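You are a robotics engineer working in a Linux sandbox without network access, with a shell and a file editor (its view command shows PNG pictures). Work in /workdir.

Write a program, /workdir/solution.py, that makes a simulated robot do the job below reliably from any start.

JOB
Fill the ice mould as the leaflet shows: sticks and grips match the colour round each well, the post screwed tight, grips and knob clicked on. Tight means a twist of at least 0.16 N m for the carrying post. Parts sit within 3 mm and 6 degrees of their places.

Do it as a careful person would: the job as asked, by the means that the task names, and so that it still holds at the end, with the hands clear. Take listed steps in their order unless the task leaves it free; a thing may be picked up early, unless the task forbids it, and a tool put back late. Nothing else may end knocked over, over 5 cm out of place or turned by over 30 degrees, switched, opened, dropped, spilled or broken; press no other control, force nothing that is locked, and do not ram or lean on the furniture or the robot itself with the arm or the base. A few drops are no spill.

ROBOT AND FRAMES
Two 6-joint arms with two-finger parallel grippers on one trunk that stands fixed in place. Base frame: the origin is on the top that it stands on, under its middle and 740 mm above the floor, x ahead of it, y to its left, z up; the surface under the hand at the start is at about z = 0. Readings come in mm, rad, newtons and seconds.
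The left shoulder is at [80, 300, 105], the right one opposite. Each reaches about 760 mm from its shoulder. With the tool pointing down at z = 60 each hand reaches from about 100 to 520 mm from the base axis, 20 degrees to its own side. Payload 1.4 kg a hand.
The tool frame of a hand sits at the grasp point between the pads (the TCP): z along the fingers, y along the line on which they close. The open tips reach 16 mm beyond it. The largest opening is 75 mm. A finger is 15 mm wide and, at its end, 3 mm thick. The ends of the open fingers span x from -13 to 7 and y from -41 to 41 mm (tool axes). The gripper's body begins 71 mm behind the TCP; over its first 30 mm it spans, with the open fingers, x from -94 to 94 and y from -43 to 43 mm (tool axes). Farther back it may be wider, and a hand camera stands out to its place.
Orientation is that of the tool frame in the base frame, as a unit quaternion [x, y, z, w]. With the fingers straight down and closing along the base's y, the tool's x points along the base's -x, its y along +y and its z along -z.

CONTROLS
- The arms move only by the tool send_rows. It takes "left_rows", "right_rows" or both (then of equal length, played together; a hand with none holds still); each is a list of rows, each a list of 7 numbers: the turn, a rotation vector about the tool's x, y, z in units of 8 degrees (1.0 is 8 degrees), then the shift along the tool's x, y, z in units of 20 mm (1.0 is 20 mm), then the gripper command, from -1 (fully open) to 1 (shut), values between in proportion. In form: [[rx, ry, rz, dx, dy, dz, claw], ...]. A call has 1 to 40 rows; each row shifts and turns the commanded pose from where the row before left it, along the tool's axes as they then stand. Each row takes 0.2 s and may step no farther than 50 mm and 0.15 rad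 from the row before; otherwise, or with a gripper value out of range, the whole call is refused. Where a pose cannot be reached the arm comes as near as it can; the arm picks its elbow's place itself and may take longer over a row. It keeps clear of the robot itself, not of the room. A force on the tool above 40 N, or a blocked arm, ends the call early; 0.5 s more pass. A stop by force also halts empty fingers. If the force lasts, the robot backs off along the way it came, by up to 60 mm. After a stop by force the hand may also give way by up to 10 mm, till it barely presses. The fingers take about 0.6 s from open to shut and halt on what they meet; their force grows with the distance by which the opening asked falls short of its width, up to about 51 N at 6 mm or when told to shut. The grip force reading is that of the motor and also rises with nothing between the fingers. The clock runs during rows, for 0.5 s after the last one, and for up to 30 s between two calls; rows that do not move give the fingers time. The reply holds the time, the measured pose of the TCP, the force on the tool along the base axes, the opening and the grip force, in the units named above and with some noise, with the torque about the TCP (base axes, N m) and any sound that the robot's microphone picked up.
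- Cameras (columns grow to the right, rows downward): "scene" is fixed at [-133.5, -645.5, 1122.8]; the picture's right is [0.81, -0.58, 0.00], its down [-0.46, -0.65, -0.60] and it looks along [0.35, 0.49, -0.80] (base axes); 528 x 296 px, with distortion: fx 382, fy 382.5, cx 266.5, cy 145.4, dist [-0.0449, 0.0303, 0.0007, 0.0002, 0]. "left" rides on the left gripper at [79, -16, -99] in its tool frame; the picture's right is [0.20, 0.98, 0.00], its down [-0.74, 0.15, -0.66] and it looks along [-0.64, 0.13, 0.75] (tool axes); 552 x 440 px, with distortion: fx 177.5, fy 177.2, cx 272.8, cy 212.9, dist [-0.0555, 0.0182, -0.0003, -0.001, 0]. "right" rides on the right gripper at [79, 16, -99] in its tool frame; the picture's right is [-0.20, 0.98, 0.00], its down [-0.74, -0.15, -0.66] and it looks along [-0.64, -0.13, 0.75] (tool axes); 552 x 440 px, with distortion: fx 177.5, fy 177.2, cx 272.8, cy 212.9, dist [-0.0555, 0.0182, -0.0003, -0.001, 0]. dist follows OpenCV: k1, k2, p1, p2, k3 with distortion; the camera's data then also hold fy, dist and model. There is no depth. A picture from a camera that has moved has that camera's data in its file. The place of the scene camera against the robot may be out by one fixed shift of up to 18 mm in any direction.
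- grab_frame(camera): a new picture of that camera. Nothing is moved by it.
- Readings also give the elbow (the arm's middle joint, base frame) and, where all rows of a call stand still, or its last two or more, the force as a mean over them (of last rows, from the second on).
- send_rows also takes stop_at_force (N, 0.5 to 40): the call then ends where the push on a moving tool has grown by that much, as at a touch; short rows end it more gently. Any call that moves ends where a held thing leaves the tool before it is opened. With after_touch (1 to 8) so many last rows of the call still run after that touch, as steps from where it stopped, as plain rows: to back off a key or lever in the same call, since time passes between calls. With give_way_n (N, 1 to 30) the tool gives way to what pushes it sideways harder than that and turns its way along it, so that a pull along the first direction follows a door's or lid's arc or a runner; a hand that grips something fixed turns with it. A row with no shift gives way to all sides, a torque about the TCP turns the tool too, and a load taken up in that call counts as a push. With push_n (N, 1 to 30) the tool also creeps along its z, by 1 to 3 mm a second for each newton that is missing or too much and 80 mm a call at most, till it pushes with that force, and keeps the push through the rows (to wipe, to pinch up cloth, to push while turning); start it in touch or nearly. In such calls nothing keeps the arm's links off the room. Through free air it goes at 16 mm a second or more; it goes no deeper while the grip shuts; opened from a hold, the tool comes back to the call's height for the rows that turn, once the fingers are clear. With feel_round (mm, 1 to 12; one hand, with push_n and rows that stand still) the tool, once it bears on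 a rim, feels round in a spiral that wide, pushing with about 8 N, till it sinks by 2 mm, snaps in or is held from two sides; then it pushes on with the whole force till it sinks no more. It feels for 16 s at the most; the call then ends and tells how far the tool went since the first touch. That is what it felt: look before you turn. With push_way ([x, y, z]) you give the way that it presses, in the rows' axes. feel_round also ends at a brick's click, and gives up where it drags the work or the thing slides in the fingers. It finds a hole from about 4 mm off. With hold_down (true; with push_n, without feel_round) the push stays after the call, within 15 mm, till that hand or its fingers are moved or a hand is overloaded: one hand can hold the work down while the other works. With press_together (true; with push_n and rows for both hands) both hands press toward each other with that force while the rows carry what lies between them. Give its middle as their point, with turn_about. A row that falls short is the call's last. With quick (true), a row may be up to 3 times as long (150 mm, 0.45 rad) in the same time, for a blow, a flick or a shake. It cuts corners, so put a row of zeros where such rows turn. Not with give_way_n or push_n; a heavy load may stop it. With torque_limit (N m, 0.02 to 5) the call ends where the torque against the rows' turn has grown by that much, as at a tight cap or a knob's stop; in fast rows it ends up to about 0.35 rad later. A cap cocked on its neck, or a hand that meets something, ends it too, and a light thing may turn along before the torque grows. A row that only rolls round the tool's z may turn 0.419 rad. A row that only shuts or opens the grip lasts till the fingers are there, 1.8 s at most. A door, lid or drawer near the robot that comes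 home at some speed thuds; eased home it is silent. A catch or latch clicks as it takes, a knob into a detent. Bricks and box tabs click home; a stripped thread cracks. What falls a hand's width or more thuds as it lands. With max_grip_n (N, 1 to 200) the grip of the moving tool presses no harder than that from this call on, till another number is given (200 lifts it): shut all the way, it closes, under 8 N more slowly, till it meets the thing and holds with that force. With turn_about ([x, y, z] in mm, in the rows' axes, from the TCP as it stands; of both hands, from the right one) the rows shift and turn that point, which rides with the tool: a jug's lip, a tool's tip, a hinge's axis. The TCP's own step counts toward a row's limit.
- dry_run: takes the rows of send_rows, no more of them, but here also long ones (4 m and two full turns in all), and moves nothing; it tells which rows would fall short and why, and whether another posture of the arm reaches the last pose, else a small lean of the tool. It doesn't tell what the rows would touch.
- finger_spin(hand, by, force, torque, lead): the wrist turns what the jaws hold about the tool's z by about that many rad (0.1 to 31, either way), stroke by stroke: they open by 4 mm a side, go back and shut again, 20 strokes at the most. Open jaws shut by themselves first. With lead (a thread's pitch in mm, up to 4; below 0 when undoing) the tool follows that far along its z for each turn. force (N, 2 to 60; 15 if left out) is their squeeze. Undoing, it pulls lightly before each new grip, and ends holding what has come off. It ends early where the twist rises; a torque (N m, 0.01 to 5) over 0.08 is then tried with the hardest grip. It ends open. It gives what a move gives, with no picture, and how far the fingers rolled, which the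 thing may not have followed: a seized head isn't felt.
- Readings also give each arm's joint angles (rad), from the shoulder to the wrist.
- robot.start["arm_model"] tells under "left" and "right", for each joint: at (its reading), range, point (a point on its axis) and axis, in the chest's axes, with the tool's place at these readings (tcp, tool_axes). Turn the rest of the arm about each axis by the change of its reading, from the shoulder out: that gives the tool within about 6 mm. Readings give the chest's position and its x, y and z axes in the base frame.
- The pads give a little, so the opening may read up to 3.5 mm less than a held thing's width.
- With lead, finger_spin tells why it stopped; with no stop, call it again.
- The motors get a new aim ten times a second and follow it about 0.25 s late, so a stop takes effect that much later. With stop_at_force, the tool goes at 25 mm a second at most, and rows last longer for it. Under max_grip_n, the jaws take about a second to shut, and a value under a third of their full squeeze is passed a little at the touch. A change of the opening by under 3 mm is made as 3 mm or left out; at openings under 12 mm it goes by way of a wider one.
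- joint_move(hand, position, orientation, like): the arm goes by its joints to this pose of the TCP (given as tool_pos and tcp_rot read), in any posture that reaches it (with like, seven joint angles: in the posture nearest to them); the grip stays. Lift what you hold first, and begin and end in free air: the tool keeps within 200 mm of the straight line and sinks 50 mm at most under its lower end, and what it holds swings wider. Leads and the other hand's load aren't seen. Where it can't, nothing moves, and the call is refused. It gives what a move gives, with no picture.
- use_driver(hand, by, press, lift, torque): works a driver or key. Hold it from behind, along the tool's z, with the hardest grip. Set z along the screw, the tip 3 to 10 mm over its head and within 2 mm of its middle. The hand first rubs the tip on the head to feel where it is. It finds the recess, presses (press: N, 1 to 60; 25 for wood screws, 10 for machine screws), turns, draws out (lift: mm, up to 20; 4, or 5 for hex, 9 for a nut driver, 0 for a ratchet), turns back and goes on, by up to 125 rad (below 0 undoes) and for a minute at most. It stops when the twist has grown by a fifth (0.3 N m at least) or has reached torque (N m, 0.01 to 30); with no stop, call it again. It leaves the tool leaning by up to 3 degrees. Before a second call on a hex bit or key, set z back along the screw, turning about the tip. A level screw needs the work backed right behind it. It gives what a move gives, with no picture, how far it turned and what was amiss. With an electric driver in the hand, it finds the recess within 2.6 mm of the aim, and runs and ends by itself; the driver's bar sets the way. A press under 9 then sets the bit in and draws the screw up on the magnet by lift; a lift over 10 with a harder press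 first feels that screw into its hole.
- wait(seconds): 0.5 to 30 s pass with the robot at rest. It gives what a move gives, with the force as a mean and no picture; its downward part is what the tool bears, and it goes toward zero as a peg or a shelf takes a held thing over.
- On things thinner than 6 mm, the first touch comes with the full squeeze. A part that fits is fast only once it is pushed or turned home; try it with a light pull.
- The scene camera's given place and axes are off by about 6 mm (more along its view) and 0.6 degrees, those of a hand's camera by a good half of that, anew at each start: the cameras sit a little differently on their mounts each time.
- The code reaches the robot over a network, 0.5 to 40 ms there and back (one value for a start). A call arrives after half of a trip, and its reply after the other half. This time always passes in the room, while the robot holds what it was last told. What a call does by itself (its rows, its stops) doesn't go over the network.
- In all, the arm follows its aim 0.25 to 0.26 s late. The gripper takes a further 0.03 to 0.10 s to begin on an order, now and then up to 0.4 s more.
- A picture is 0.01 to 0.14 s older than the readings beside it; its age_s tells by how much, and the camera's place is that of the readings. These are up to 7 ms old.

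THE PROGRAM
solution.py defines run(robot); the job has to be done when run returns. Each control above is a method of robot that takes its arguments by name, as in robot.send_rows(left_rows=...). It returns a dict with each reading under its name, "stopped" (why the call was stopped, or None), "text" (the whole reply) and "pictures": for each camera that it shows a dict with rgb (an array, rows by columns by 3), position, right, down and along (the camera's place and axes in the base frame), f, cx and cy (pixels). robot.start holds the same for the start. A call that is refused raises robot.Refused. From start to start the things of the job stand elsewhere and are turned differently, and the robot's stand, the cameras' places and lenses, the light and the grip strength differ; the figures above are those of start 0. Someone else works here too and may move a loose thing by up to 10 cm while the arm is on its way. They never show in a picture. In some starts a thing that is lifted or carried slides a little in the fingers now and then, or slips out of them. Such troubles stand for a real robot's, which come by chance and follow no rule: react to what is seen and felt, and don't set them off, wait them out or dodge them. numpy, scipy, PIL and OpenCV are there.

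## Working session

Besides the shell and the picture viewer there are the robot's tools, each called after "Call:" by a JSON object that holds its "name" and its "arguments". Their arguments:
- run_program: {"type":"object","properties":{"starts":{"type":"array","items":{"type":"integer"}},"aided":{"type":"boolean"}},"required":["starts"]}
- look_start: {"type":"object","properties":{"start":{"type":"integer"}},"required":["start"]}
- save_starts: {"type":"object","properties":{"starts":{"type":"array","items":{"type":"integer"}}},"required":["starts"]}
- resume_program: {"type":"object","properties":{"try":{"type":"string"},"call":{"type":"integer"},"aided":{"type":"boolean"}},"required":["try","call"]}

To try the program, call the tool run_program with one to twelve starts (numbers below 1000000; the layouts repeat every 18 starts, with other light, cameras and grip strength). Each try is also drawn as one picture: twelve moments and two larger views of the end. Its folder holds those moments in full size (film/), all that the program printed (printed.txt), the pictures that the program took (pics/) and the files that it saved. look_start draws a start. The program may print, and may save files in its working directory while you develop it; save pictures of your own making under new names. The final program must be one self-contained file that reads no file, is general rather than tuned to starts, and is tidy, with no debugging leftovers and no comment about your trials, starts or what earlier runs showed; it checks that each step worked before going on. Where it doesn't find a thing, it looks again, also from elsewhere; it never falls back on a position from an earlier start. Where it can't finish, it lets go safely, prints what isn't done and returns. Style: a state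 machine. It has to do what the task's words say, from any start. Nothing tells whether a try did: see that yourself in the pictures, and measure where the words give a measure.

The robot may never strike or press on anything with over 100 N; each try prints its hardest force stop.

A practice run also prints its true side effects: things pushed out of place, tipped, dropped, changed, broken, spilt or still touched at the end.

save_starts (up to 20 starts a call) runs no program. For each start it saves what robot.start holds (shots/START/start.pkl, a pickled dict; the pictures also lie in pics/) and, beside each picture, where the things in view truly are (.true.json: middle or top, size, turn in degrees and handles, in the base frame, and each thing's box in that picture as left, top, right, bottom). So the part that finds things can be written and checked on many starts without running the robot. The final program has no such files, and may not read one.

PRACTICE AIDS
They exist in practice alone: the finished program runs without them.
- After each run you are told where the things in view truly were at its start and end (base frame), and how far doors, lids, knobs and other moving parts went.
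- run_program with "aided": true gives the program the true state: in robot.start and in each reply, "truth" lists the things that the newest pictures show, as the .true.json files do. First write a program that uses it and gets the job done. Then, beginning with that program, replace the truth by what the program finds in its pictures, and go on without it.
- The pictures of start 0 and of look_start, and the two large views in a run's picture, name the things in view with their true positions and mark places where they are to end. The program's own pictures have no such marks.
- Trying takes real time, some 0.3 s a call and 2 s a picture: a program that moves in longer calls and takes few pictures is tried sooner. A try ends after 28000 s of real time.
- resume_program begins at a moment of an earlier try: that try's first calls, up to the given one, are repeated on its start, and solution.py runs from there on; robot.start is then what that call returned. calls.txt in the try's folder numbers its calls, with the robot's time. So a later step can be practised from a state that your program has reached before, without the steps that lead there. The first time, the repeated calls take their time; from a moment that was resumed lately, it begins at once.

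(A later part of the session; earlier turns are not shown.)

```bash
cd /workdir; ls; wc -l src/*.py
```

```text
__pycache__
c1.py
c10.py
c11.py
c12.py
c13.py
c2.py
c3.py
c4.py
c5.py
c6.py
c7.py
c8.py
c9.py
c9g.py
cal8.pkl
d1.py
d10.py
d2.py
d3.py
d4.py
d5.py
d6.py
d7.py
d8.py
d9.py
devlib.py
e1.py
e10.py
e11.py
e12.py
e13.py
e2.py
e3.py
e4.py
e5.py
e6.py
e7.py
e8.py
e9.py
f1.py
fing.pkl
g1.py
g2.py
g3.py
g4.py
g5.py
g6.py
g7.py
g8.py
g9.py
kin.py
kin0.py
lib.py
m1.py
m2.py
mk.sh
mock.py
mont.py
off.py
pics
poses5.pkl
poses7.pkl
runs
shots
show.py
solution.py
src
src_v0
start0
view
vis0.py
x_cal.py
x_han.py
  145 src/a_geom.py
  171 src/b_vision.py
  267 src/c_parts.py
   70 src/d_hand.py
  228 src/e_arm.py
  186 src/f_plan.py
  161 src/g_table.py
  430 src/t_task.py
   27 src/z_dev.py
 1685 total
```

```bash
cd /workdir; cat src/a_geom.py src/b_vision.py
```

```text
"""Fills the ice mould in the leaflet's order: post, tubes, sticks, grips, knob."""
from collections import Counter, namedtuple
from enum import Enum, auto
from functools import lru_cache

import cv2
import numpy as np
from scipy.optimize import least_squares
from scipy.sparse.csgraph import dijkstra
from scipy.spatial.transform import Rotation

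# ---------------------------------------------------------------- geometry (mm, rad)

UP = np.array([0.0, 0.0, 1.0])
FINGERS_DOWN = np.diag([-1.0, 1.0, -1.0])
SIDE = {"left": 1, "right": -1}

UPPER_ARM, FOREARM, FOREARM_RISE, WRIST_DROP = 264.0, np.hypot(245, 60), np.arctan2(60, 245), 74.0
WRIST_TO_TCP = np.array([44.0, 0.0, 166.3])
JOINT_MIN = np.array([-2.583, -1.536, 0.33, -1.536, 0.035, -2.059])
JOINT_MAX = np.array([3.019, 2.059, 3.054, 1.536, 3.107, 2.059])


def rot_x(a):
    c, s = np.cos(a), np.sin(a)
    return np.array([[1, 0, 0], [0, c, -s], [0, s, c]])


def rot_y(a):
    c, s = np.cos(a), np.sin(a)
    return np.array([[c, 0, s], [0, 1, 0], [-s, 0, c]])


def rot_z(a):
    c, s = np.cos(a), np.sin(a)
    return np.array([[c, -s, 0], [s, c, 0], [0, 0, 1]])


def rot(vector):
    return cv2.Rodrigues(np.asarray(vector, float))[0]


def rotvec(matrix):
    return Rotation.from_matrix(matrix).as_rotvec()


def norm(v):
    return np.linalg.norm(v, axis=-1)


def unit(v):
    return v / (norm(v)[..., None] + 1e-12)


def wrap(angle, period=2 * np.pi):
    return (angle + period / 2) % period - period / 2


def level(angle):
    """Horizontal unit vector(s) with this heading."""
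    return np.stack([np.cos(angle), np.sin(angle), np.zeros_like(angle)], -1)


def attitude(heading, lean):
    """Tool orientation: jaws level, fingers leaning from straight down toward the heading."""
    return rot_z(heading) @ rot_y(-lean) @ FINGERS_DOWN


class Pose:
    def __init__(self, p, R):
        self.p, self.R = np.array(p, float), R

    def __matmul__(self, other):
        return Pose(self.p + self.R @ other.p, self.R @ other.R)

    def __call__(self, points):
        return np.asarray(points, float) @ self.R.T + self.p

    def inverse(self):
        return Pose(-self.R.T @ self.p, self.R.T)

    def shifted(self, by):
        return Pose(self.p + by, self.R)

    def turned(self, vector, about):
        R = rot(vector)
        return Pose(about + R @ (self.p - about), R @ self.R)

    def toward(self, other, share):
        return Pose(self.p + share * (other.p - self.p), rot(share * rotvec(other.R @ self.R.T)) @ self.R)


def chain(side, q):
    """The tool's pose, and a point on and the direction of each joint's axis."""
    s = SIDE[side]
    base = np.array([60.0, 300.0 * s, 105.0])
    R0 = rot_z(-s * q[0])
    shoulder = base + 20 * R0[:, 0]
    R = R0 @ rot_y(q[1])
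    elbow = shoulder + UPPER_ARM * R[:, 2]
    R = R @ rot_y(q[2] - np.pi / 2)
    pitch = elbow + R @ [245.0, 0.0, 60.0]
    R3 = R @ rot_y(q[3] - np.pi / 2)
    wrist = pitch - WRIST_DROP * R3[:, 2]
    R4 = R3 @ rot_x(s * (q[4] - np.pi / 2))
    R = R4 @ rot_z(s * q[5]) @ FINGERS_DOWN
    points = np.array([base, shoulder, elbow, pitch, wrist, wrist])
    axes = np.array([-s * UP, R0[:, 1], R0[:, 1], R0[:, 1], s * R3[:, 0], s * R4[:, 2]])
    return Pose(wrist + R @ WRIST_TO_TCP, R), points, axes


def forward(side, q):
    return chain(side, q)[0]


def jacobian(side, q, point):
    _, points, axes = chain(side, q)
    return np.vstack([np.cross(axes, point - points).T, axes.T])


def inverse(side, pose):
    """Joint angles (elbow up) for a tool pose, or None beyond the arm's length."""
    s = SIDE[side]
    wrist = pose.p - pose.R @ WRIST_TO_TCP - [60.0, 300.0 * s, 105.0]
    swing = np.arctan2(wrist[1], wrist[0])
    M = rot_z(-swing) @ pose.R @ FINGERS_DOWN
    pitch = np.arctan2(M[0, 2], M[2, 2])
    x = np.hypot(wrist[0], wrist[1]) - 20 + WRIST_DROP * np.sin(pitch)
    z = wrist[2] + WRIST_DROP * np.cos(pitch)
    span = np.hypot(x, z)
    if not 30 < span < UPPER_ARM + FOREARM:
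        return None
    upper = np.arctan2(z, x) + np.arccos((UPPER_ARM ** 2 + span ** 2 - FOREARM ** 2) / (2 * UPPER_ARM * span))
    fore = FOREARM_RISE - np.arctan2(z - UPPER_ARM * np.sin(upper), x - UPPER_ARM * np.cos(upper))
    return np.array([-s * swing, np.pi / 2 - upper, fore + upper, pitch - fore + np.pi / 2,
                     np.pi / 2 - s * np.arcsin(M[1, 2]), s * np.arctan2(M[1, 0], M[1, 1])])


def joint_room(q):
    return -1.0 if q is None else min((q - JOINT_MIN).min(), (JOINT_MAX - q).min())


class Trouble(Exception):
    """A step can't go on as planned."""


# ---------------------------------------------------------------- pictures

BLOCK_RADIUS, BLOCK_TOP, WELL_CIRCLE, RING_RADIUS, TRAY_TOP = 100.0, 30.0, 63.7, 25.1, 4.0


class View:
    """A picture, its lens, and the best known pose of its camera."""

    def __init__(self, picture):
        rgb = picture["rgb"].astype(np.float32)
        cast = rgb[385:435, 235:285].mean((0, 1)) * [0.975, 1.0, 1.01]   # the gripper's grey body
        self.rgb = (rgb * cast.mean() / cast).astype(np.float32)
        self.focal = np.array([picture["f"], picture.get("fy", picture["f"])])
        self.centre = np.array([picture["cx"], picture["cy"]])
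        self.dist = np.array(picture.get("dist", np.zeros(5)), float)
        u, _, v = np.linalg.svd(np.array([picture["right"], picture["down"], picture["along"]], float).T)
        self.pose = Pose(picture["position"], u @ v)
        self.free = np.ones(self.rgb.shape[:2], np.float32)
        self.free[:4] = self.free[-4:] = self.free[:, :4] = self.free[:, -4:] = 0

    def pixels(self, points, pose=None):
        pose = pose or self.pose
        local = (np.asarray(points, float) - pose.p) @ pose.R
        depth = np.maximum(local[..., 2], 1e-3)
        x, y = np.clip(local[..., 0] / depth, -9, 9), np.clip(local[..., 1] / depth, -9, 9)
        k1, k2, p1, p2, k3 = self.dist
        r2 = np.minimum(x * x + y * y, 5.0)
        gain = 1 + r2 * (k1 + r2 * (k2 + r2 * k3))
        return np.stack([x * gain + 2 * p1 * x * y + p2 * (r2 + 2 * x * x),
                         y * gain + p1 * (r2 + 2 * y * y) + 2 * p2 * x * y], -1) * self.focal + self.centre

    def sample(self, image, pixels):
        flat = pixels.reshape(-1, 2).astype(np.float32)
        count = len(flat)
        flat = np.vstack([flat, np.zeros((1024 - count % 1024, 2), np.float32)]).reshape(-1, 1024, 2)
        values = cv2.remap(image, flat, None, cv2.INTER_LINEAR, borderMode=cv2.BORDER_REPLICATE)
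        return values.reshape(-1, *image.shape[2:])[:count].reshape(pixels.shape[:-1] + image.shape[2:])

    def sees(self, pixels):
        return self.sample(self.free, pixels) > 0.99

    def shows(self, points, pixels, solids, margin):
        """Which points are neither behind the hand nor behind one of the solids."""
        shown = self.sees(pixels)
        for solid in solids:
            shown &= ~solid.blocks(self.pose.p, points, margin)
        return shown

    def across(self, points, tangents, outward, pose=None):
        """Pixels of points on a curve, and the curve's outward normals in the picture."""
        at = self.pixels(points, pose)
        along = self.pixels(points + 0.1 * tangents, pose) - at
        normals = unit(np.stack([along[..., 1], -along[..., 0]], -1))
        sign = ((self.pixels(points + 0.1 * outward, pose) - at) * normals).sum(-1)
        return at, normals * np.where(sign < 0, -1.0, 1.0)[..., None]

    def profiles(self, image, at, normals, reach):
        """Offsets along the normals, and the image's step (inside less outside) at each of them."""
        offsets = np.arange(-reach - 1, reach + 1.01, 0.25)
        values = self.sample(image, at[:, None] + offsets[:, None] * normals[:, None])
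        return offsets[4:-4], values[:, :-8] - values[:, 8:]

    def saturation(self):
        return 1 - (self.rgb.min(2) + 12) / (self.rgb.max(2) + 12)


def peaks(offsets, strength, preference=1.0):
    """Place (finer than a pixel) and height of the best peak in each row."""
    best = (strength * preference).argmax(1)
    rows = np.arange(len(best))
    for _ in range(4):
        near = np.clip(best[:, None] + [0, -1, 1], 0, len(offsets) - 1)
        best = near[rows, strength[rows[:, None], near].argmax(1)]
    height = strength[rows, best]
    window = np.pad(strength, ((0, 0), (5, 5)))[rows[:, None], best[:, None] + np.arange(11)]
    weight = np.maximum(window - 0.6 * height[:, None], 0)
    place = offsets[best] + 0.25 * (weight @ np.arange(-5, 6)) / (weight.sum(1) + 1e-9)
    return place, np.where((best > 0) & (best < len(offsets) - 1), height, 0.0)


def robust_step(slopes, errors, weights, prior_root, prior_errors, scale):
    """One outlier-proof least-squares step with a Gaussian prior; also gives the information matrix."""
    step = np.zeros(slopes.shape[1])
    for _ in range(6):
        w = weights / (1 + ((errors - slopes @ step) / scale) ** 2) ** 2
        information = slopes.T @ (slopes * w[:, None]) + prior_root.T @ prior_root
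        step = np.linalg.solve(information, slopes.T @ (w * errors) + prior_root.T @ prior_root @ prior_errors)
    return step, information


class Block:
    def __init__(self, x, y, turn):
        self.centre, self.turn = np.array([x, y, BLOCK_TOP]), turn

    @staticmethod
    def at(frame):
        return Block(*frame.p[:2], np.arctan2(frame.R[1, 0], frame.R[0, 0]))

    def well(self, k):
        return self.centre + WELL_CIRCLE * level(self.turn + np.asarray(k) * np.pi / 3)

    def frame(self):
        return Pose(self.centre, rot_z(self.turn))


def search_block(view, pose):
    """How well six coloured rings stand out at their best place in the picture, and that place."""
    cell, origin = 2.0, np.array([60.0, -380.0])
    x, y = np.meshgrid(origin[0] + cell * np.arange(260), origin[1] + cell * np.arange(360), indexing="ij")
    at = view.pixels(np.stack([x, y, np.full_like(x, BLOCK_TOP)], -1), pose)
    seen = view.sees(at)
    coloured = np.clip((view.sample(view.saturation(), at) - 0.22) / 0.13, 0, 1)
    radius = cell * np.hypot(*np.mgrid[-18:19, -18:19])

    def share(image, inner, outer):
        kernel = ((radius > inner) & (radius < outer)).astype(np.float32)
        return cv2.filter2D(image.astype(np.float32), -1, kernel / kernel.sum())

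    ring = share(coloured * seen, 18.5, 25) - share(np.where(seen, coloured, 1), 27, 34)
    ring = cv2.blur(cv2.dilate(np.maximum(ring, 0), np.ones((3, 3))), (3, 3))
    padded, best = np.pad(ring, 40), (-1.0, None)
    for turn in np.radians(np.arange(0, 60, 2.0)):
        shifts = np.round(Block(0, 0, turn).well(np.arange(6))[:, :2] / cell).astype(int) + 40
        score = sum(padded[i:i + 260, j:j + 360] for i, j in shifts) / 6
        if score.max() > best[0]:
            best = (score.max(), Block(*(origin + cell * np.array(np.unravel_index(score.argmax(), score.shape))), turn))
    return best


def fit_rings(view, block, solids=(), shift=6.0, tilt=0.02, reaches=(7, 4, 2.5, 2)):
    """The block's frame as the picture shows it, from the rings' outer edges; None if they don't fit."""
    outward = np.tile(level(np.arange(60) * np.pi / 30), (6, 1))
    points = np.repeat(block.well(np.arange(6)), 60, 0) + RING_RADIUS * outward
    tangents = np.cross(UP, outward)
    chroma = view.rgb.max(2) - view.rgb.min(2)
    prior = np.diag([1 / shift, 1 / shift, 1 / shift, 1 / tilt, 1 / tilt, 1 / max(tilt, shift / 150), 1 / 0.15])
    total, pose = np.zeros(7), view.pose
    for reach in reaches:
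        at, normals = view.across(points, tangents, outward, pose)
        open_ = view.shows(points, at, solids, 2.0)
        if open_.sum() < 30:
            return None
        at, normals, used = at[open_], normals[open_], points[open_]
        errors, height = peaks(*view.profiles(chroma, at, normals, reach))
        errors -= total[6]
        found = height > 10
        moves = [pose.shifted(0.01 * e) for e in np.eye(3)] + [pose.turned(1e-4 * e, block.centre) for e in np.eye(3)]
        slopes = np.stack([((view.pixels(used, moved) - at) * normals).sum(1) / size
                           for moved, size in zip(moves, [0.01] * 3 + [1e-4] * 3)] + [np.ones(len(at))], 1)
        step, _ = robust_step(slopes, errors, found / 0.3 ** 2, prior, -total, max(reach / 2.5, 0.7))
        total += step
        pose = view.pose.turned(total[3:6], block.centre).shifted(total[:3])
    agree = found & (abs(errors - slopes @ step) < 0.6)
    if agree.sum() < 30 or agree.mean() < 0.55:
        return None
    return view.pose @ pose.inverse() @ block.frame()


def find_block(view, solids, turn):
    """The block's frame, wherever it is in the picture and though the camera's tilt is badly known; or None.

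    Of the six like frames it is that nearest to the given turn; the solids stand in it."""
    across, given = np.cross(UP, unit(view.pose.R[:, 2] * [1, 1, 0])), view.pose
    poses = [given.turned(tilt * across, given.p).shifted(-160 * tilt * UP) for tilt in (0, 0.05, -0.05, 0.1, -0.1)]
    (_, block), view.pose = max(((search_block(view, pose), pose) for pose in poses), key=lambda found: found[0][0])
    block.turn = turn + wrap(block.turn - turn, np.pi / 3)
    frame = fit_rings(view, block, [part.moved(block.frame()) for part in solids], 15, 0.06, (10, 7, 4, 2.5, 2, 2))
    frame, view.pose = frame and given @ view.pose.inverse() @ frame, given
    return frame
```

```bash
cd /workdir; cat src/c_parts.py src/d_hand.py
```

```text
# ---------------------------------------------------------------- parts

# Each shape is a stack of cylinders (radius, from, to), measured from its foot.
SHAPES = {
    "post": [(9.7, 0, 79), (13.6, 79, 100), (5.0, 100, 114)],
    "tube": [(14.3, 0, 2.5), (17.0, 2.5, 50)],
    "stick": [(8.8, 0, 2.5), (10.7, 2.5, 60), (9.3, 60, 61.5)],
    "grip": [(21.0, 0, 27), (8.7, 27, 49)],
    "knob": [(14.0, 0, 18), (21.0, 18, 31)],
}
TOP_EDGES = {"post": ("plain", 13.3, 100), "tube": ("ridge", 15.25, 50), "stick": ("plain", 9.3, 61.5)}
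COLLAR = {"post": 18, "stick": 12}
WEIGHTS = {"post": 1.5}
COLOURS = ("purple", "orange", "green")

# grasp: height of the pads above the part's foot; opening: of the jaws, to go round it.
# Then heights of its foot above the block: where it meets what it goes on, where it has surely gone on,
# where the hand takes it to, and at home.
Handling = namedtuple("Handling", "grasp opening entry inside release seat")
HANDLING = {
    "post": Handling(88, 44, 14, 9.5, 0, 0),
    "tube": Handling(36, 48, 0, -8, -20, -19),
    "stick": Handling(53, 36, 31, 25, -9, -15),
    "grip": Handling(45, 32, 43, 25.5, 17, 20),
    "knob": Handling(22, 56, 114, 108.5, 98, 100),
}
HIDDEN = {"tube": 21, "stick": 48}   # so much of a seated part is out of sight
HOVER = 40.0


class Part:
    def __init__(self, kind, colour, foot, axis=UP):
        self.kind, self.colour, self.foot, self.axis = kind, colour, np.array(foot, float), unit(np.array(axis, float))
        self.shape = SHAPES[kind]
        self.height, self.radius = self.shape[-1][2], max(step[0] for step in self.shape)

    def __str__(self):
        return " ".join(filter(None, [self.colour, self.kind]))

    def moved(self, pose):
        return Part(self.kind, self.colour, pose(self.foot), pose.R @ self.axis)

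    def gripped_width(self):
        return 2 * next(radius for radius, _, high in self.shape if high >= HANDLING[self.kind].grasp)

    def surface(self):
        return np.vstack([self.circle(radius, height, 0, 8)[0] for radius, low, high in self.shape
                          for height in np.linspace(low, high, int((high - low) / 20) + 2)])

    def cylinders(self):
        """Upright cylinders (x, y, radius, top) that contain the part."""
        return [[*self.foot[:2], radius, self.foot[2] + high] for radius, _, high in self.shape[self.kind in ("tube", "stick"):]]

    def blocks(self, eye, points, margin, beyond=1.0):
        """Whether the line of sight to each point (or so many times as far) passes through the part."""
        start, rays = eye - self.foot, points - eye
        z, dz = start @ self.axis, rays @ self.axis
        dz = np.where(abs(dz) < 1e-6, 1e-6, dz)
        start, rays = start - z * self.axis, rays - dz[:, None] * self.axis
        a, b = (rays * rays).sum(1) + 1e-9, rays @ start
        hit = np.zeros(len(points), bool)
        for radius, low, high in self.shape:
            root = b * b - a * (start @ start - (radius + margin) ** 2)
            half = np.sqrt(np.maximum(root, 0))
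            t0, t1 = (low - margin - z) / dz, (high + margin - z) / dz
            enter = np.maximum(np.maximum((-b - half) / a, np.minimum(t0, t1)), 0)
            leave = np.minimum(np.minimum((half - b) / a, np.maximum(t0, t1)), beyond)
            hit |= (root > 0) & (enter < leave)
        return hit

    def outline(self, eye, spacing=2.0):
        """Points on the part's silhouette, the directions along it, and those out of it."""
        toward = eye - self.foot
        toward = toward - (toward @ self.axis) * self.axis
        pieces = []
        for radius, low, high in self.shape:
            pieces += [self.circle(radius, low, -1, spacing), self.circle(radius, high, 1, spacing)]
            if norm(toward) > 1.05 * radius:
                heights = np.arange(low + spacing, high - spacing / 2, spacing)[:, None]
                for graze in np.arccos(radius / norm(toward)) * np.array([1, -1]):
                    radial = rot(graze * self.axis) @ unit(toward)
                    pieces.append(np.broadcast_arrays(self.foot + heights * self.axis + radius * radial, self.axis, radial))
        edge = np.concatenate(pieces, 1)
        return edge[:, ~self.blocks(eye, edge[0] + 0.05 * edge[2], 0.0, beyond=9.0)]

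    def circle(self, radius, height, facing, spacing):
        u = unit(np.cross(self.axis, [0.8, 0.5, 0.3]))
        angles = np.arange(0, 2 * np.pi, spacing / radius)[:, None]
        radial = np.cos(angles) * u + np.sin(angles) * np.cross(self.axis, u)
        return np.array([self.foot + height * self.axis + radius * radial, np.cross(self.axis, radial), radial + facing * self.axis])

    def edges(self, eye, sunk):
        """The edges to be looked for, each with the way in which it shows; the lowest so many mm are out of sight."""
        outline = self.outline(eye)
        heights = (outline[0] - self.foot) @ self.axis
        if self.kind not in TOP_EDGES:
            return [("colour", outline[:, heights > sunk])]
        style, radius, height = TOP_EDGES[self.kind]
        top = self.circle(radius, height, 0, 1.5)
        return [("plain" if self.kind == "post" else "colour", outline[:, (heights > sunk) & (abs(heights - height) > 0.1)]),
                (style, top[:, ~self.blocks(eye, top[0] + 0.1 * self.axis, 0.0)])]


# The colour of each part: direction in RGB, range of brightness, and the angle at which a colour is no longer like it.
NEUTRAL = (0.577, 0.577, 0.577)
LOOKS = {
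    ("stick", "green"): ((0.56, 0.76, 0.33), 50, 170, 0.22), ("grip", "green"): ((0.44, 0.80, 0.41), 110, 300, 0.22),
    ("stick", "orange"): ((0.89, 0.44, 0.13), 140, 290, 0.25), ("grip", "orange"): ((0.85, 0.48, 0.20), 180, 350, 0.18),
    ("stick", "purple"): ((0.81, 0.35, 0.46), 55, 180, 0.25), ("grip", "purple"): ((0.64, 0.38, 0.67), 110, 340, 0.22),
    ("tube", None): (NEUTRAL, 250, 400, 0.13), ("knob", None): (NEUTRAL, 230, 450, 0.09), ("post", None): (NEUTRAL, 130, 450, 0.11),
}


def likeness(rgb, kind, colour):
    """From 0 to 1, how much each pixel has the part's hue."""
    direction, low, _, limit = LOOKS[kind, colour]
    brightness = norm(rgb) + 1e-3
    angle = np.arccos(np.minimum(rgb @ unit(np.array(direction)) / brightness, 1))
    return (np.clip(1 - angle / limit, 0, 0.8) / 0.8 * (brightness > 0.6 * low)).astype(np.float32)


def edge_strength(view, part, style, at, normals, reach):
    """How much each place along the normals looks like the part's edge; 1 is just enough."""
    offsets, change = view.profiles(view.rgb, at, normals, reach)
    if style == "plain":
        return offsets, norm(change) / 10
    if style == "ridge":
        blue = cv2.GaussianBlur(np.ascontiguousarray(view.rgb[..., 2]), (0, 0), 0.7)
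        inner, middle, outer = (view.sample(blue, at[:, None] + (offsets[:, None] + d) * normals[:, None]) for d in (-3, 0, 3))
        return offsets, np.sqrt(np.maximum(middle - inner, 0) * np.maximum(middle - outer, 0)) / 4
    direction, low, high, _ = LOOKS[part.kind, part.colour]
    direction = unit(np.array(direction, np.float32))
    unlike = norm(view.rgb - np.clip(view.rgb @ direction, low, high)[..., None] * direction)
    toward = np.maximum(-view.profiles(unlike, at, normals, reach)[1], 0)
    return offsets, toward / 4 if part.kind == "tube" else np.sqrt(toward * norm(change)) / 12


class Fit:
    """A part moved onto its edges in a picture.

    The columns of spread are the likely moves: shifts of the part's middle and turns about it.
    shown is the share of its edges that is in view, agreed the share of those that fits."""

    def __init__(self, view, part, spread, others=(), sunk=-1.0, reaches=(5, 3, 2)):
        self.part, self.shown, self.agreed, self.covariance = part, 0.0, 0.0, spread @ spread.T
        middle, total = part.foot + part.axis * part.height / 2, np.zeros(spread.shape[1] + 1)

        def motion(x):
            move = spread @ x[:-1]
            return Pose(np.zeros(3), np.eye(3)).turned(move[3:], middle).shifted(move[:3])

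        for reach in reaches:
            now, rows, count = motion(total), [], 0
            for style, (points, tangents, outward) in part.moved(now).edges(view.pose.p, sunk):
                at, normals = view.across(points, tangents, outward)
                shown = view.shows(points, at, others, 2.0)
                count += len(shown)
                if not shown.any():
                    continue
                points, at, normals = now.inverse()(points[shown]), at[shown], normals[shown]
                offsets, strength = edge_strength(view, part, style, at, normals, reach)
                errors, height = peaks(offsets, strength, np.exp(-(offsets / reach) ** 2 / 2))
                slopes = [((view.pixels(motion(total + 1e-3 * e)(points)) - at) * normals).sum(1) / 1e-3
                          for e in np.eye(len(total))[:-1]]
                swell = 0.0 if style == "ridge" else 0.25
                rows += list(np.column_stack([errors - swell * total[-1], height > 1, *slopes, np.full(len(at), swell)]))
            if len(rows) < 15:
                return
            rows = np.array(rows)
            errors, found, slopes = rows[:, 0], rows[:, 1], rows[:, 2:]
            step, information = robust_step(slopes, errors, found / 0.8 ** 2, np.eye(len(total)), -total, max(reach / 2, 1.0))
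            total += step
        self.part, self.shown = part.moved(motion(total)), len(rows) / count
        self.agreed = np.mean(found * (abs(errors - slopes @ step) < 0.9))
        self.covariance = spread @ np.linalg.inv(information)[:-1, :-1] @ spread.T


def standing(aside, up):
    return np.diag([aside, aside, up, 0, 0, 0])[:, :3]


def fit_load(view, tool, load):
    """The held part (tool frame) as the picture shows it, also after it has slid in the fingers; or None."""
    def fit(shift, pitch, reaches):
        spread = np.kron(np.eye(2), tool.R) * [shift, 0.4, shift, 0.007, pitch, 0.007]
        return Fit(view, load.moved(tool), spread, reaches=reaches)

    best = fit(1.5, 0.008, (5, 3, 2))
    if best.agreed < 0.7:
        slid = fit(6.0, 0.12, (16, 12, 8, 5, 3, 2))
        best = slid if slid.agreed > best.agreed + 0.1 else best
    return best.part.moved(tool.inverse()) if best.agreed > 0.3 else None


def ring_colours(view, frame, solids):
    """For each well, how much of its ring in the picture has each of the colours."""
    hues = np.array([LOOKS["grip", colour][0] for colour in COLOURS])
    hues, votes = unit(hues - hues.mean(1, keepdims=True)), np.zeros((6, 3))
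    for k in range(6):
        points = frame(WELL_CIRCLE * level(k * np.pi / 3) + 21.5 * level(np.arange(24) * np.pi / 12))
        at = view.pixels(points)
        rgb = view.sample(view.rgb, at)[view.shows(points, at, solids, 2.0)]
        votes[k] = (unit(rgb - rgb.mean(1, keepdims=True)) @ hues.T > 0.8).sum(0) / len(points)
    return votes


def standout(view, kind, colour, feet):
    """How well a part standing on each of the feet would stand out in the picture, and how far that counts."""
    radius, low, high = {"post": (13.6, 100, 100), "stick": (10.7, 14, 56), "knob": (21, 27, 31)}.get(kind, max(SHAPES[kind]))
    u = unit((view.pose.p - feet) * [1, 1, 0])[:, None]
    v = np.cross(UP, u)
    heights = np.linspace(low, high, 4)

    def mean(image, places):
        a, b, z = np.array(places).T[:, :, None]
        at = view.pixels(feet[:, None] + a * u + b * v + z * UP)
        seen = view.sees(at)
        return (view.sample(image, at) * seen).sum(1) / (seen.sum(1) + 1e-6), seen.mean(1)

    r, out, like = 0.65 * radius, radius + 5, likeness(view.rgb, kind, colour)
    inside, seen = mean(like, [(0, b, z) for b in (-r, r) for z in heights] + [(r, 0, low), (-r, 0, high), (0, 0, high)])
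    around = [(0, b, z) for b in (-out, out) for z in heights] + [(-out, 0, high), (-0.7 * out, 0.7 * out, high), (-0.7 * out, -0.7 * out, high)]
    outside, _ = mean(like, around + [(out, 0, -2)] * 2)
    score = inside - outside
    if kind == "post":
        shade = np.log(view.rgb.mean(2) + 10)
        shaft, beside = ([(0, b, z) for b in (-w, w) for z in (20, 35, 50, 65)] for w in (6, 16))
        score = 0.6 * score + np.clip(mean(shade, beside)[0] - mean(shade, shaft)[0], -0.3, 0.3)
    return score, (seen > 0.7) * seen


def steep(view, feet):
    """Whether the camera looks down on these places steeply enough to tell things apart."""
    toward = view.pose.p - feet
    return (toward[..., 2] > 0.62 * norm(toward)) & view.sees(view.pixels(feet + 25 * UP))


def search_parts(views, kind, colour, count, known, block):
    """Up to so many parts of one kind that stand on the table, apart from the known ones."""
    x, y = np.meshgrid(np.arange(70, 600, 3.0), np.arange(-640, 560, 3.0), indexing="ij")
    feet = np.stack([x, y, np.full_like(x, TRAY_TOP)], -1).reshape(-1, 3)
    feet = feet[norm((feet - block.centre)[:, :2]) > BLOCK_RADIUS + 5]
    total, weight = np.zeros(len(feet)), np.zeros(len(feet))
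    for view in views:
        near = np.flatnonzero(steep(view, feet))
        score, counts = standout(view, kind, colour, feet[near])
        total[near] += score * counts
        weight[near] += counts
    score, found = total / (weight + 0.6), []
    for part in known:
        score[norm((feet - part.foot)[:, :2]) < part.radius + 8] = 0
    for _ in range(count + 4):
        best = score.argmax()
        if len(found) == count or score[best] < 0.12:
            break
        fits = [Fit(view, Part(kind, colour, feet[best]), standing(4, 1.5), [*known, *found], COLLAR.get(kind, -1), (7, 5, 3, 2))
                for view in views if steep(view, feet[best])]
        weights = np.array([fit.shown ** 3 / norm(fit.covariance.diagonal()) ** 0.25 for fit in fits]) + 1e-9
        agreed = weights @ [fit.agreed for fit in fits] / weights.sum() if fits else 0.0
        good = agreed > 0.55 and max(fit.shown for fit in fits) > 0.6
        score[norm(feet - feet[best]) < (32 if good else 10)] = 0
        if good:
            weights *= [fit.agreed ** 4 for fit in fits]
            found.append(Part(kind, colour, weights @ [fit.part.foot for fit in fits] / weights.sum()))
    return found


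# ---------------------------------------------------------------- the hand's own shape (tool frame)

FULL_GAP = 75.0
PAD = np.array([-1.0, 0.0, 10.0])


def finger_corners(gap, sign):
    """Corners of a finger and of the slide that carries it."""
    finger = [[7, 0, 16], [7, 2.5, 16], [-6, 0, 16], [7, 0, -58], [7, 24, -50], [-72, 0, -58], [-72, 4, -58], [-50, 0, -35]]
    slide = [[x, y, z] for x in (8, -80) for y in (-40, 26) for z in (-57, -72)]
    return [(np.array(corners, float) + [0, gap / 2, 0]) * [1, sign, 1] for corners in (finger, slide)]


def hand_mask(view, mount):
    """Zero where the hand covers the picture."""
    free = np.ones(view.rgb.shape[:2], np.uint8)
    body = np.array([[x, y, z] for x in (10, -90) for y in (-46, 46) for z in (-70, -170)], float)
    for corners in [*finger_corners(view.gap, 1), *finger_corners(view.gap, -1), body]:
        cv2.fillConvexPoly(free, cv2.convexHull(np.round(view.pixels(corners, mount)).astype(np.int32)), 0)
    return cv2.erode(free, np.ones((5, 5)), borderValue=0).astype(np.float32)


def fit_fingers(views, mount):
    """The camera's place on the hand (shift, turn) from the fingers' outlines, and its information matrix."""
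    lines = [((6.8, 18.8, -40), (6.8, 7.8, -13.8), 1, 14), ((6.8, 6.5, -9.1), (6.8, 2.8, 11.5), 1, 10),
             ((-49.5, 1.9, -35), (-13.6, -0.5, 4.4), -1, 18), ((6, 1.4, 16), (6, 1.6, 16), 0, 1)]
    points, tangents, outward = [], [], []
    for sign in (1, -1):
        for start, end, side, count in lines:
            line = (np.linspace(start, end, count) + [0, FULL_GAP / 2, 0]) * [1, sign, 1]
            points += list(line)
            tangents += [unit(np.subtract(end, start) * [1, sign, 1])] * count
            outward += [[0, side * sign, side == 0]] * count
    points, tangents, outward = np.array(points), np.array(tangents), np.array(outward, float)
    grey = np.mean([view.rgb.mean(2) for view in views], 0)
    view, total, prior = views[0], np.zeros(6), np.diag(1 / np.array([4, 4, 4, 0.004, 0.004, 0.004]))
    for reach in (12, 9, 6, 4, 3, 2):
        at, normals = view.across(points, tangents, outward, remount(mount, total))
        offsets, steps = view.profiles(grey, at, normals, reach)
        errors, height = peaks(offsets, -steps)
        slopes = np.stack([((view.pixels(points, remount(mount, total + 1e-4 * e)) - at) * normals).sum(1) / 1e-4
                           for e in np.eye(6)], 1)
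        step, information = robust_step(slopes, errors, (height > 15) / 0.6 ** 2, prior, -total, reach / 3)
        total += step
    return total, information


def remount(mount, error):
    return Pose(mount.p + error[:3], rot(error[3:]) @ mount.R)


@lru_cache
def hand_points(side, gap):
    """Points all over the hand's surface, camera included."""
    points = []
    for sign in (1, -1):
        for z in np.linspace(16, -58, 11):
            thick, back = np.interp(z, [-58, -50, -12, 16], [24, 23, 7, 2.5]), max(-6 - 0.88 * (16 - z), -75)
            points += [[7 + u * (back - 7), sign * (gap / 2 + thick * (1 - u) + 2.5 * u), z]
                       for u in np.linspace(0, 1, int((7 - back) / 10) + 2)]
            points += [[x, sign * gap / 2, z] for x in (7, back)]
        points += [[x, sign * y, -58] for x in np.linspace(-80, 7, 8) for y in (0, gap / 4, gap / 2, gap / 2 + 24)]
    points += [[x, y, z] for x in np.linspace(-90, 10, 9) for y in np.linspace(-43, 43, 7) for z in (-71, -86, -101)
               if z == -71 or x in (-90, 10) or abs(y) == 43]
    points += [[-44 + 33 * np.cos(a), 33 * np.sin(a), z] for z in range(-115, -200, -20) for a in np.arange(12) * np.pi / 6]
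    points += [[x, -SIDE[side] * 0.19 * x + y, -112] for x in np.linspace(15, 80, 6) for y in (-9, 9)]
    around = unit(np.array([d for d in np.ndindex(3, 3, 3) if d != (1, 1, 1)]) - 1.0)
    return np.vstack([points, [93, -SIDE[side] * 18, -110] + 19 * around])
```

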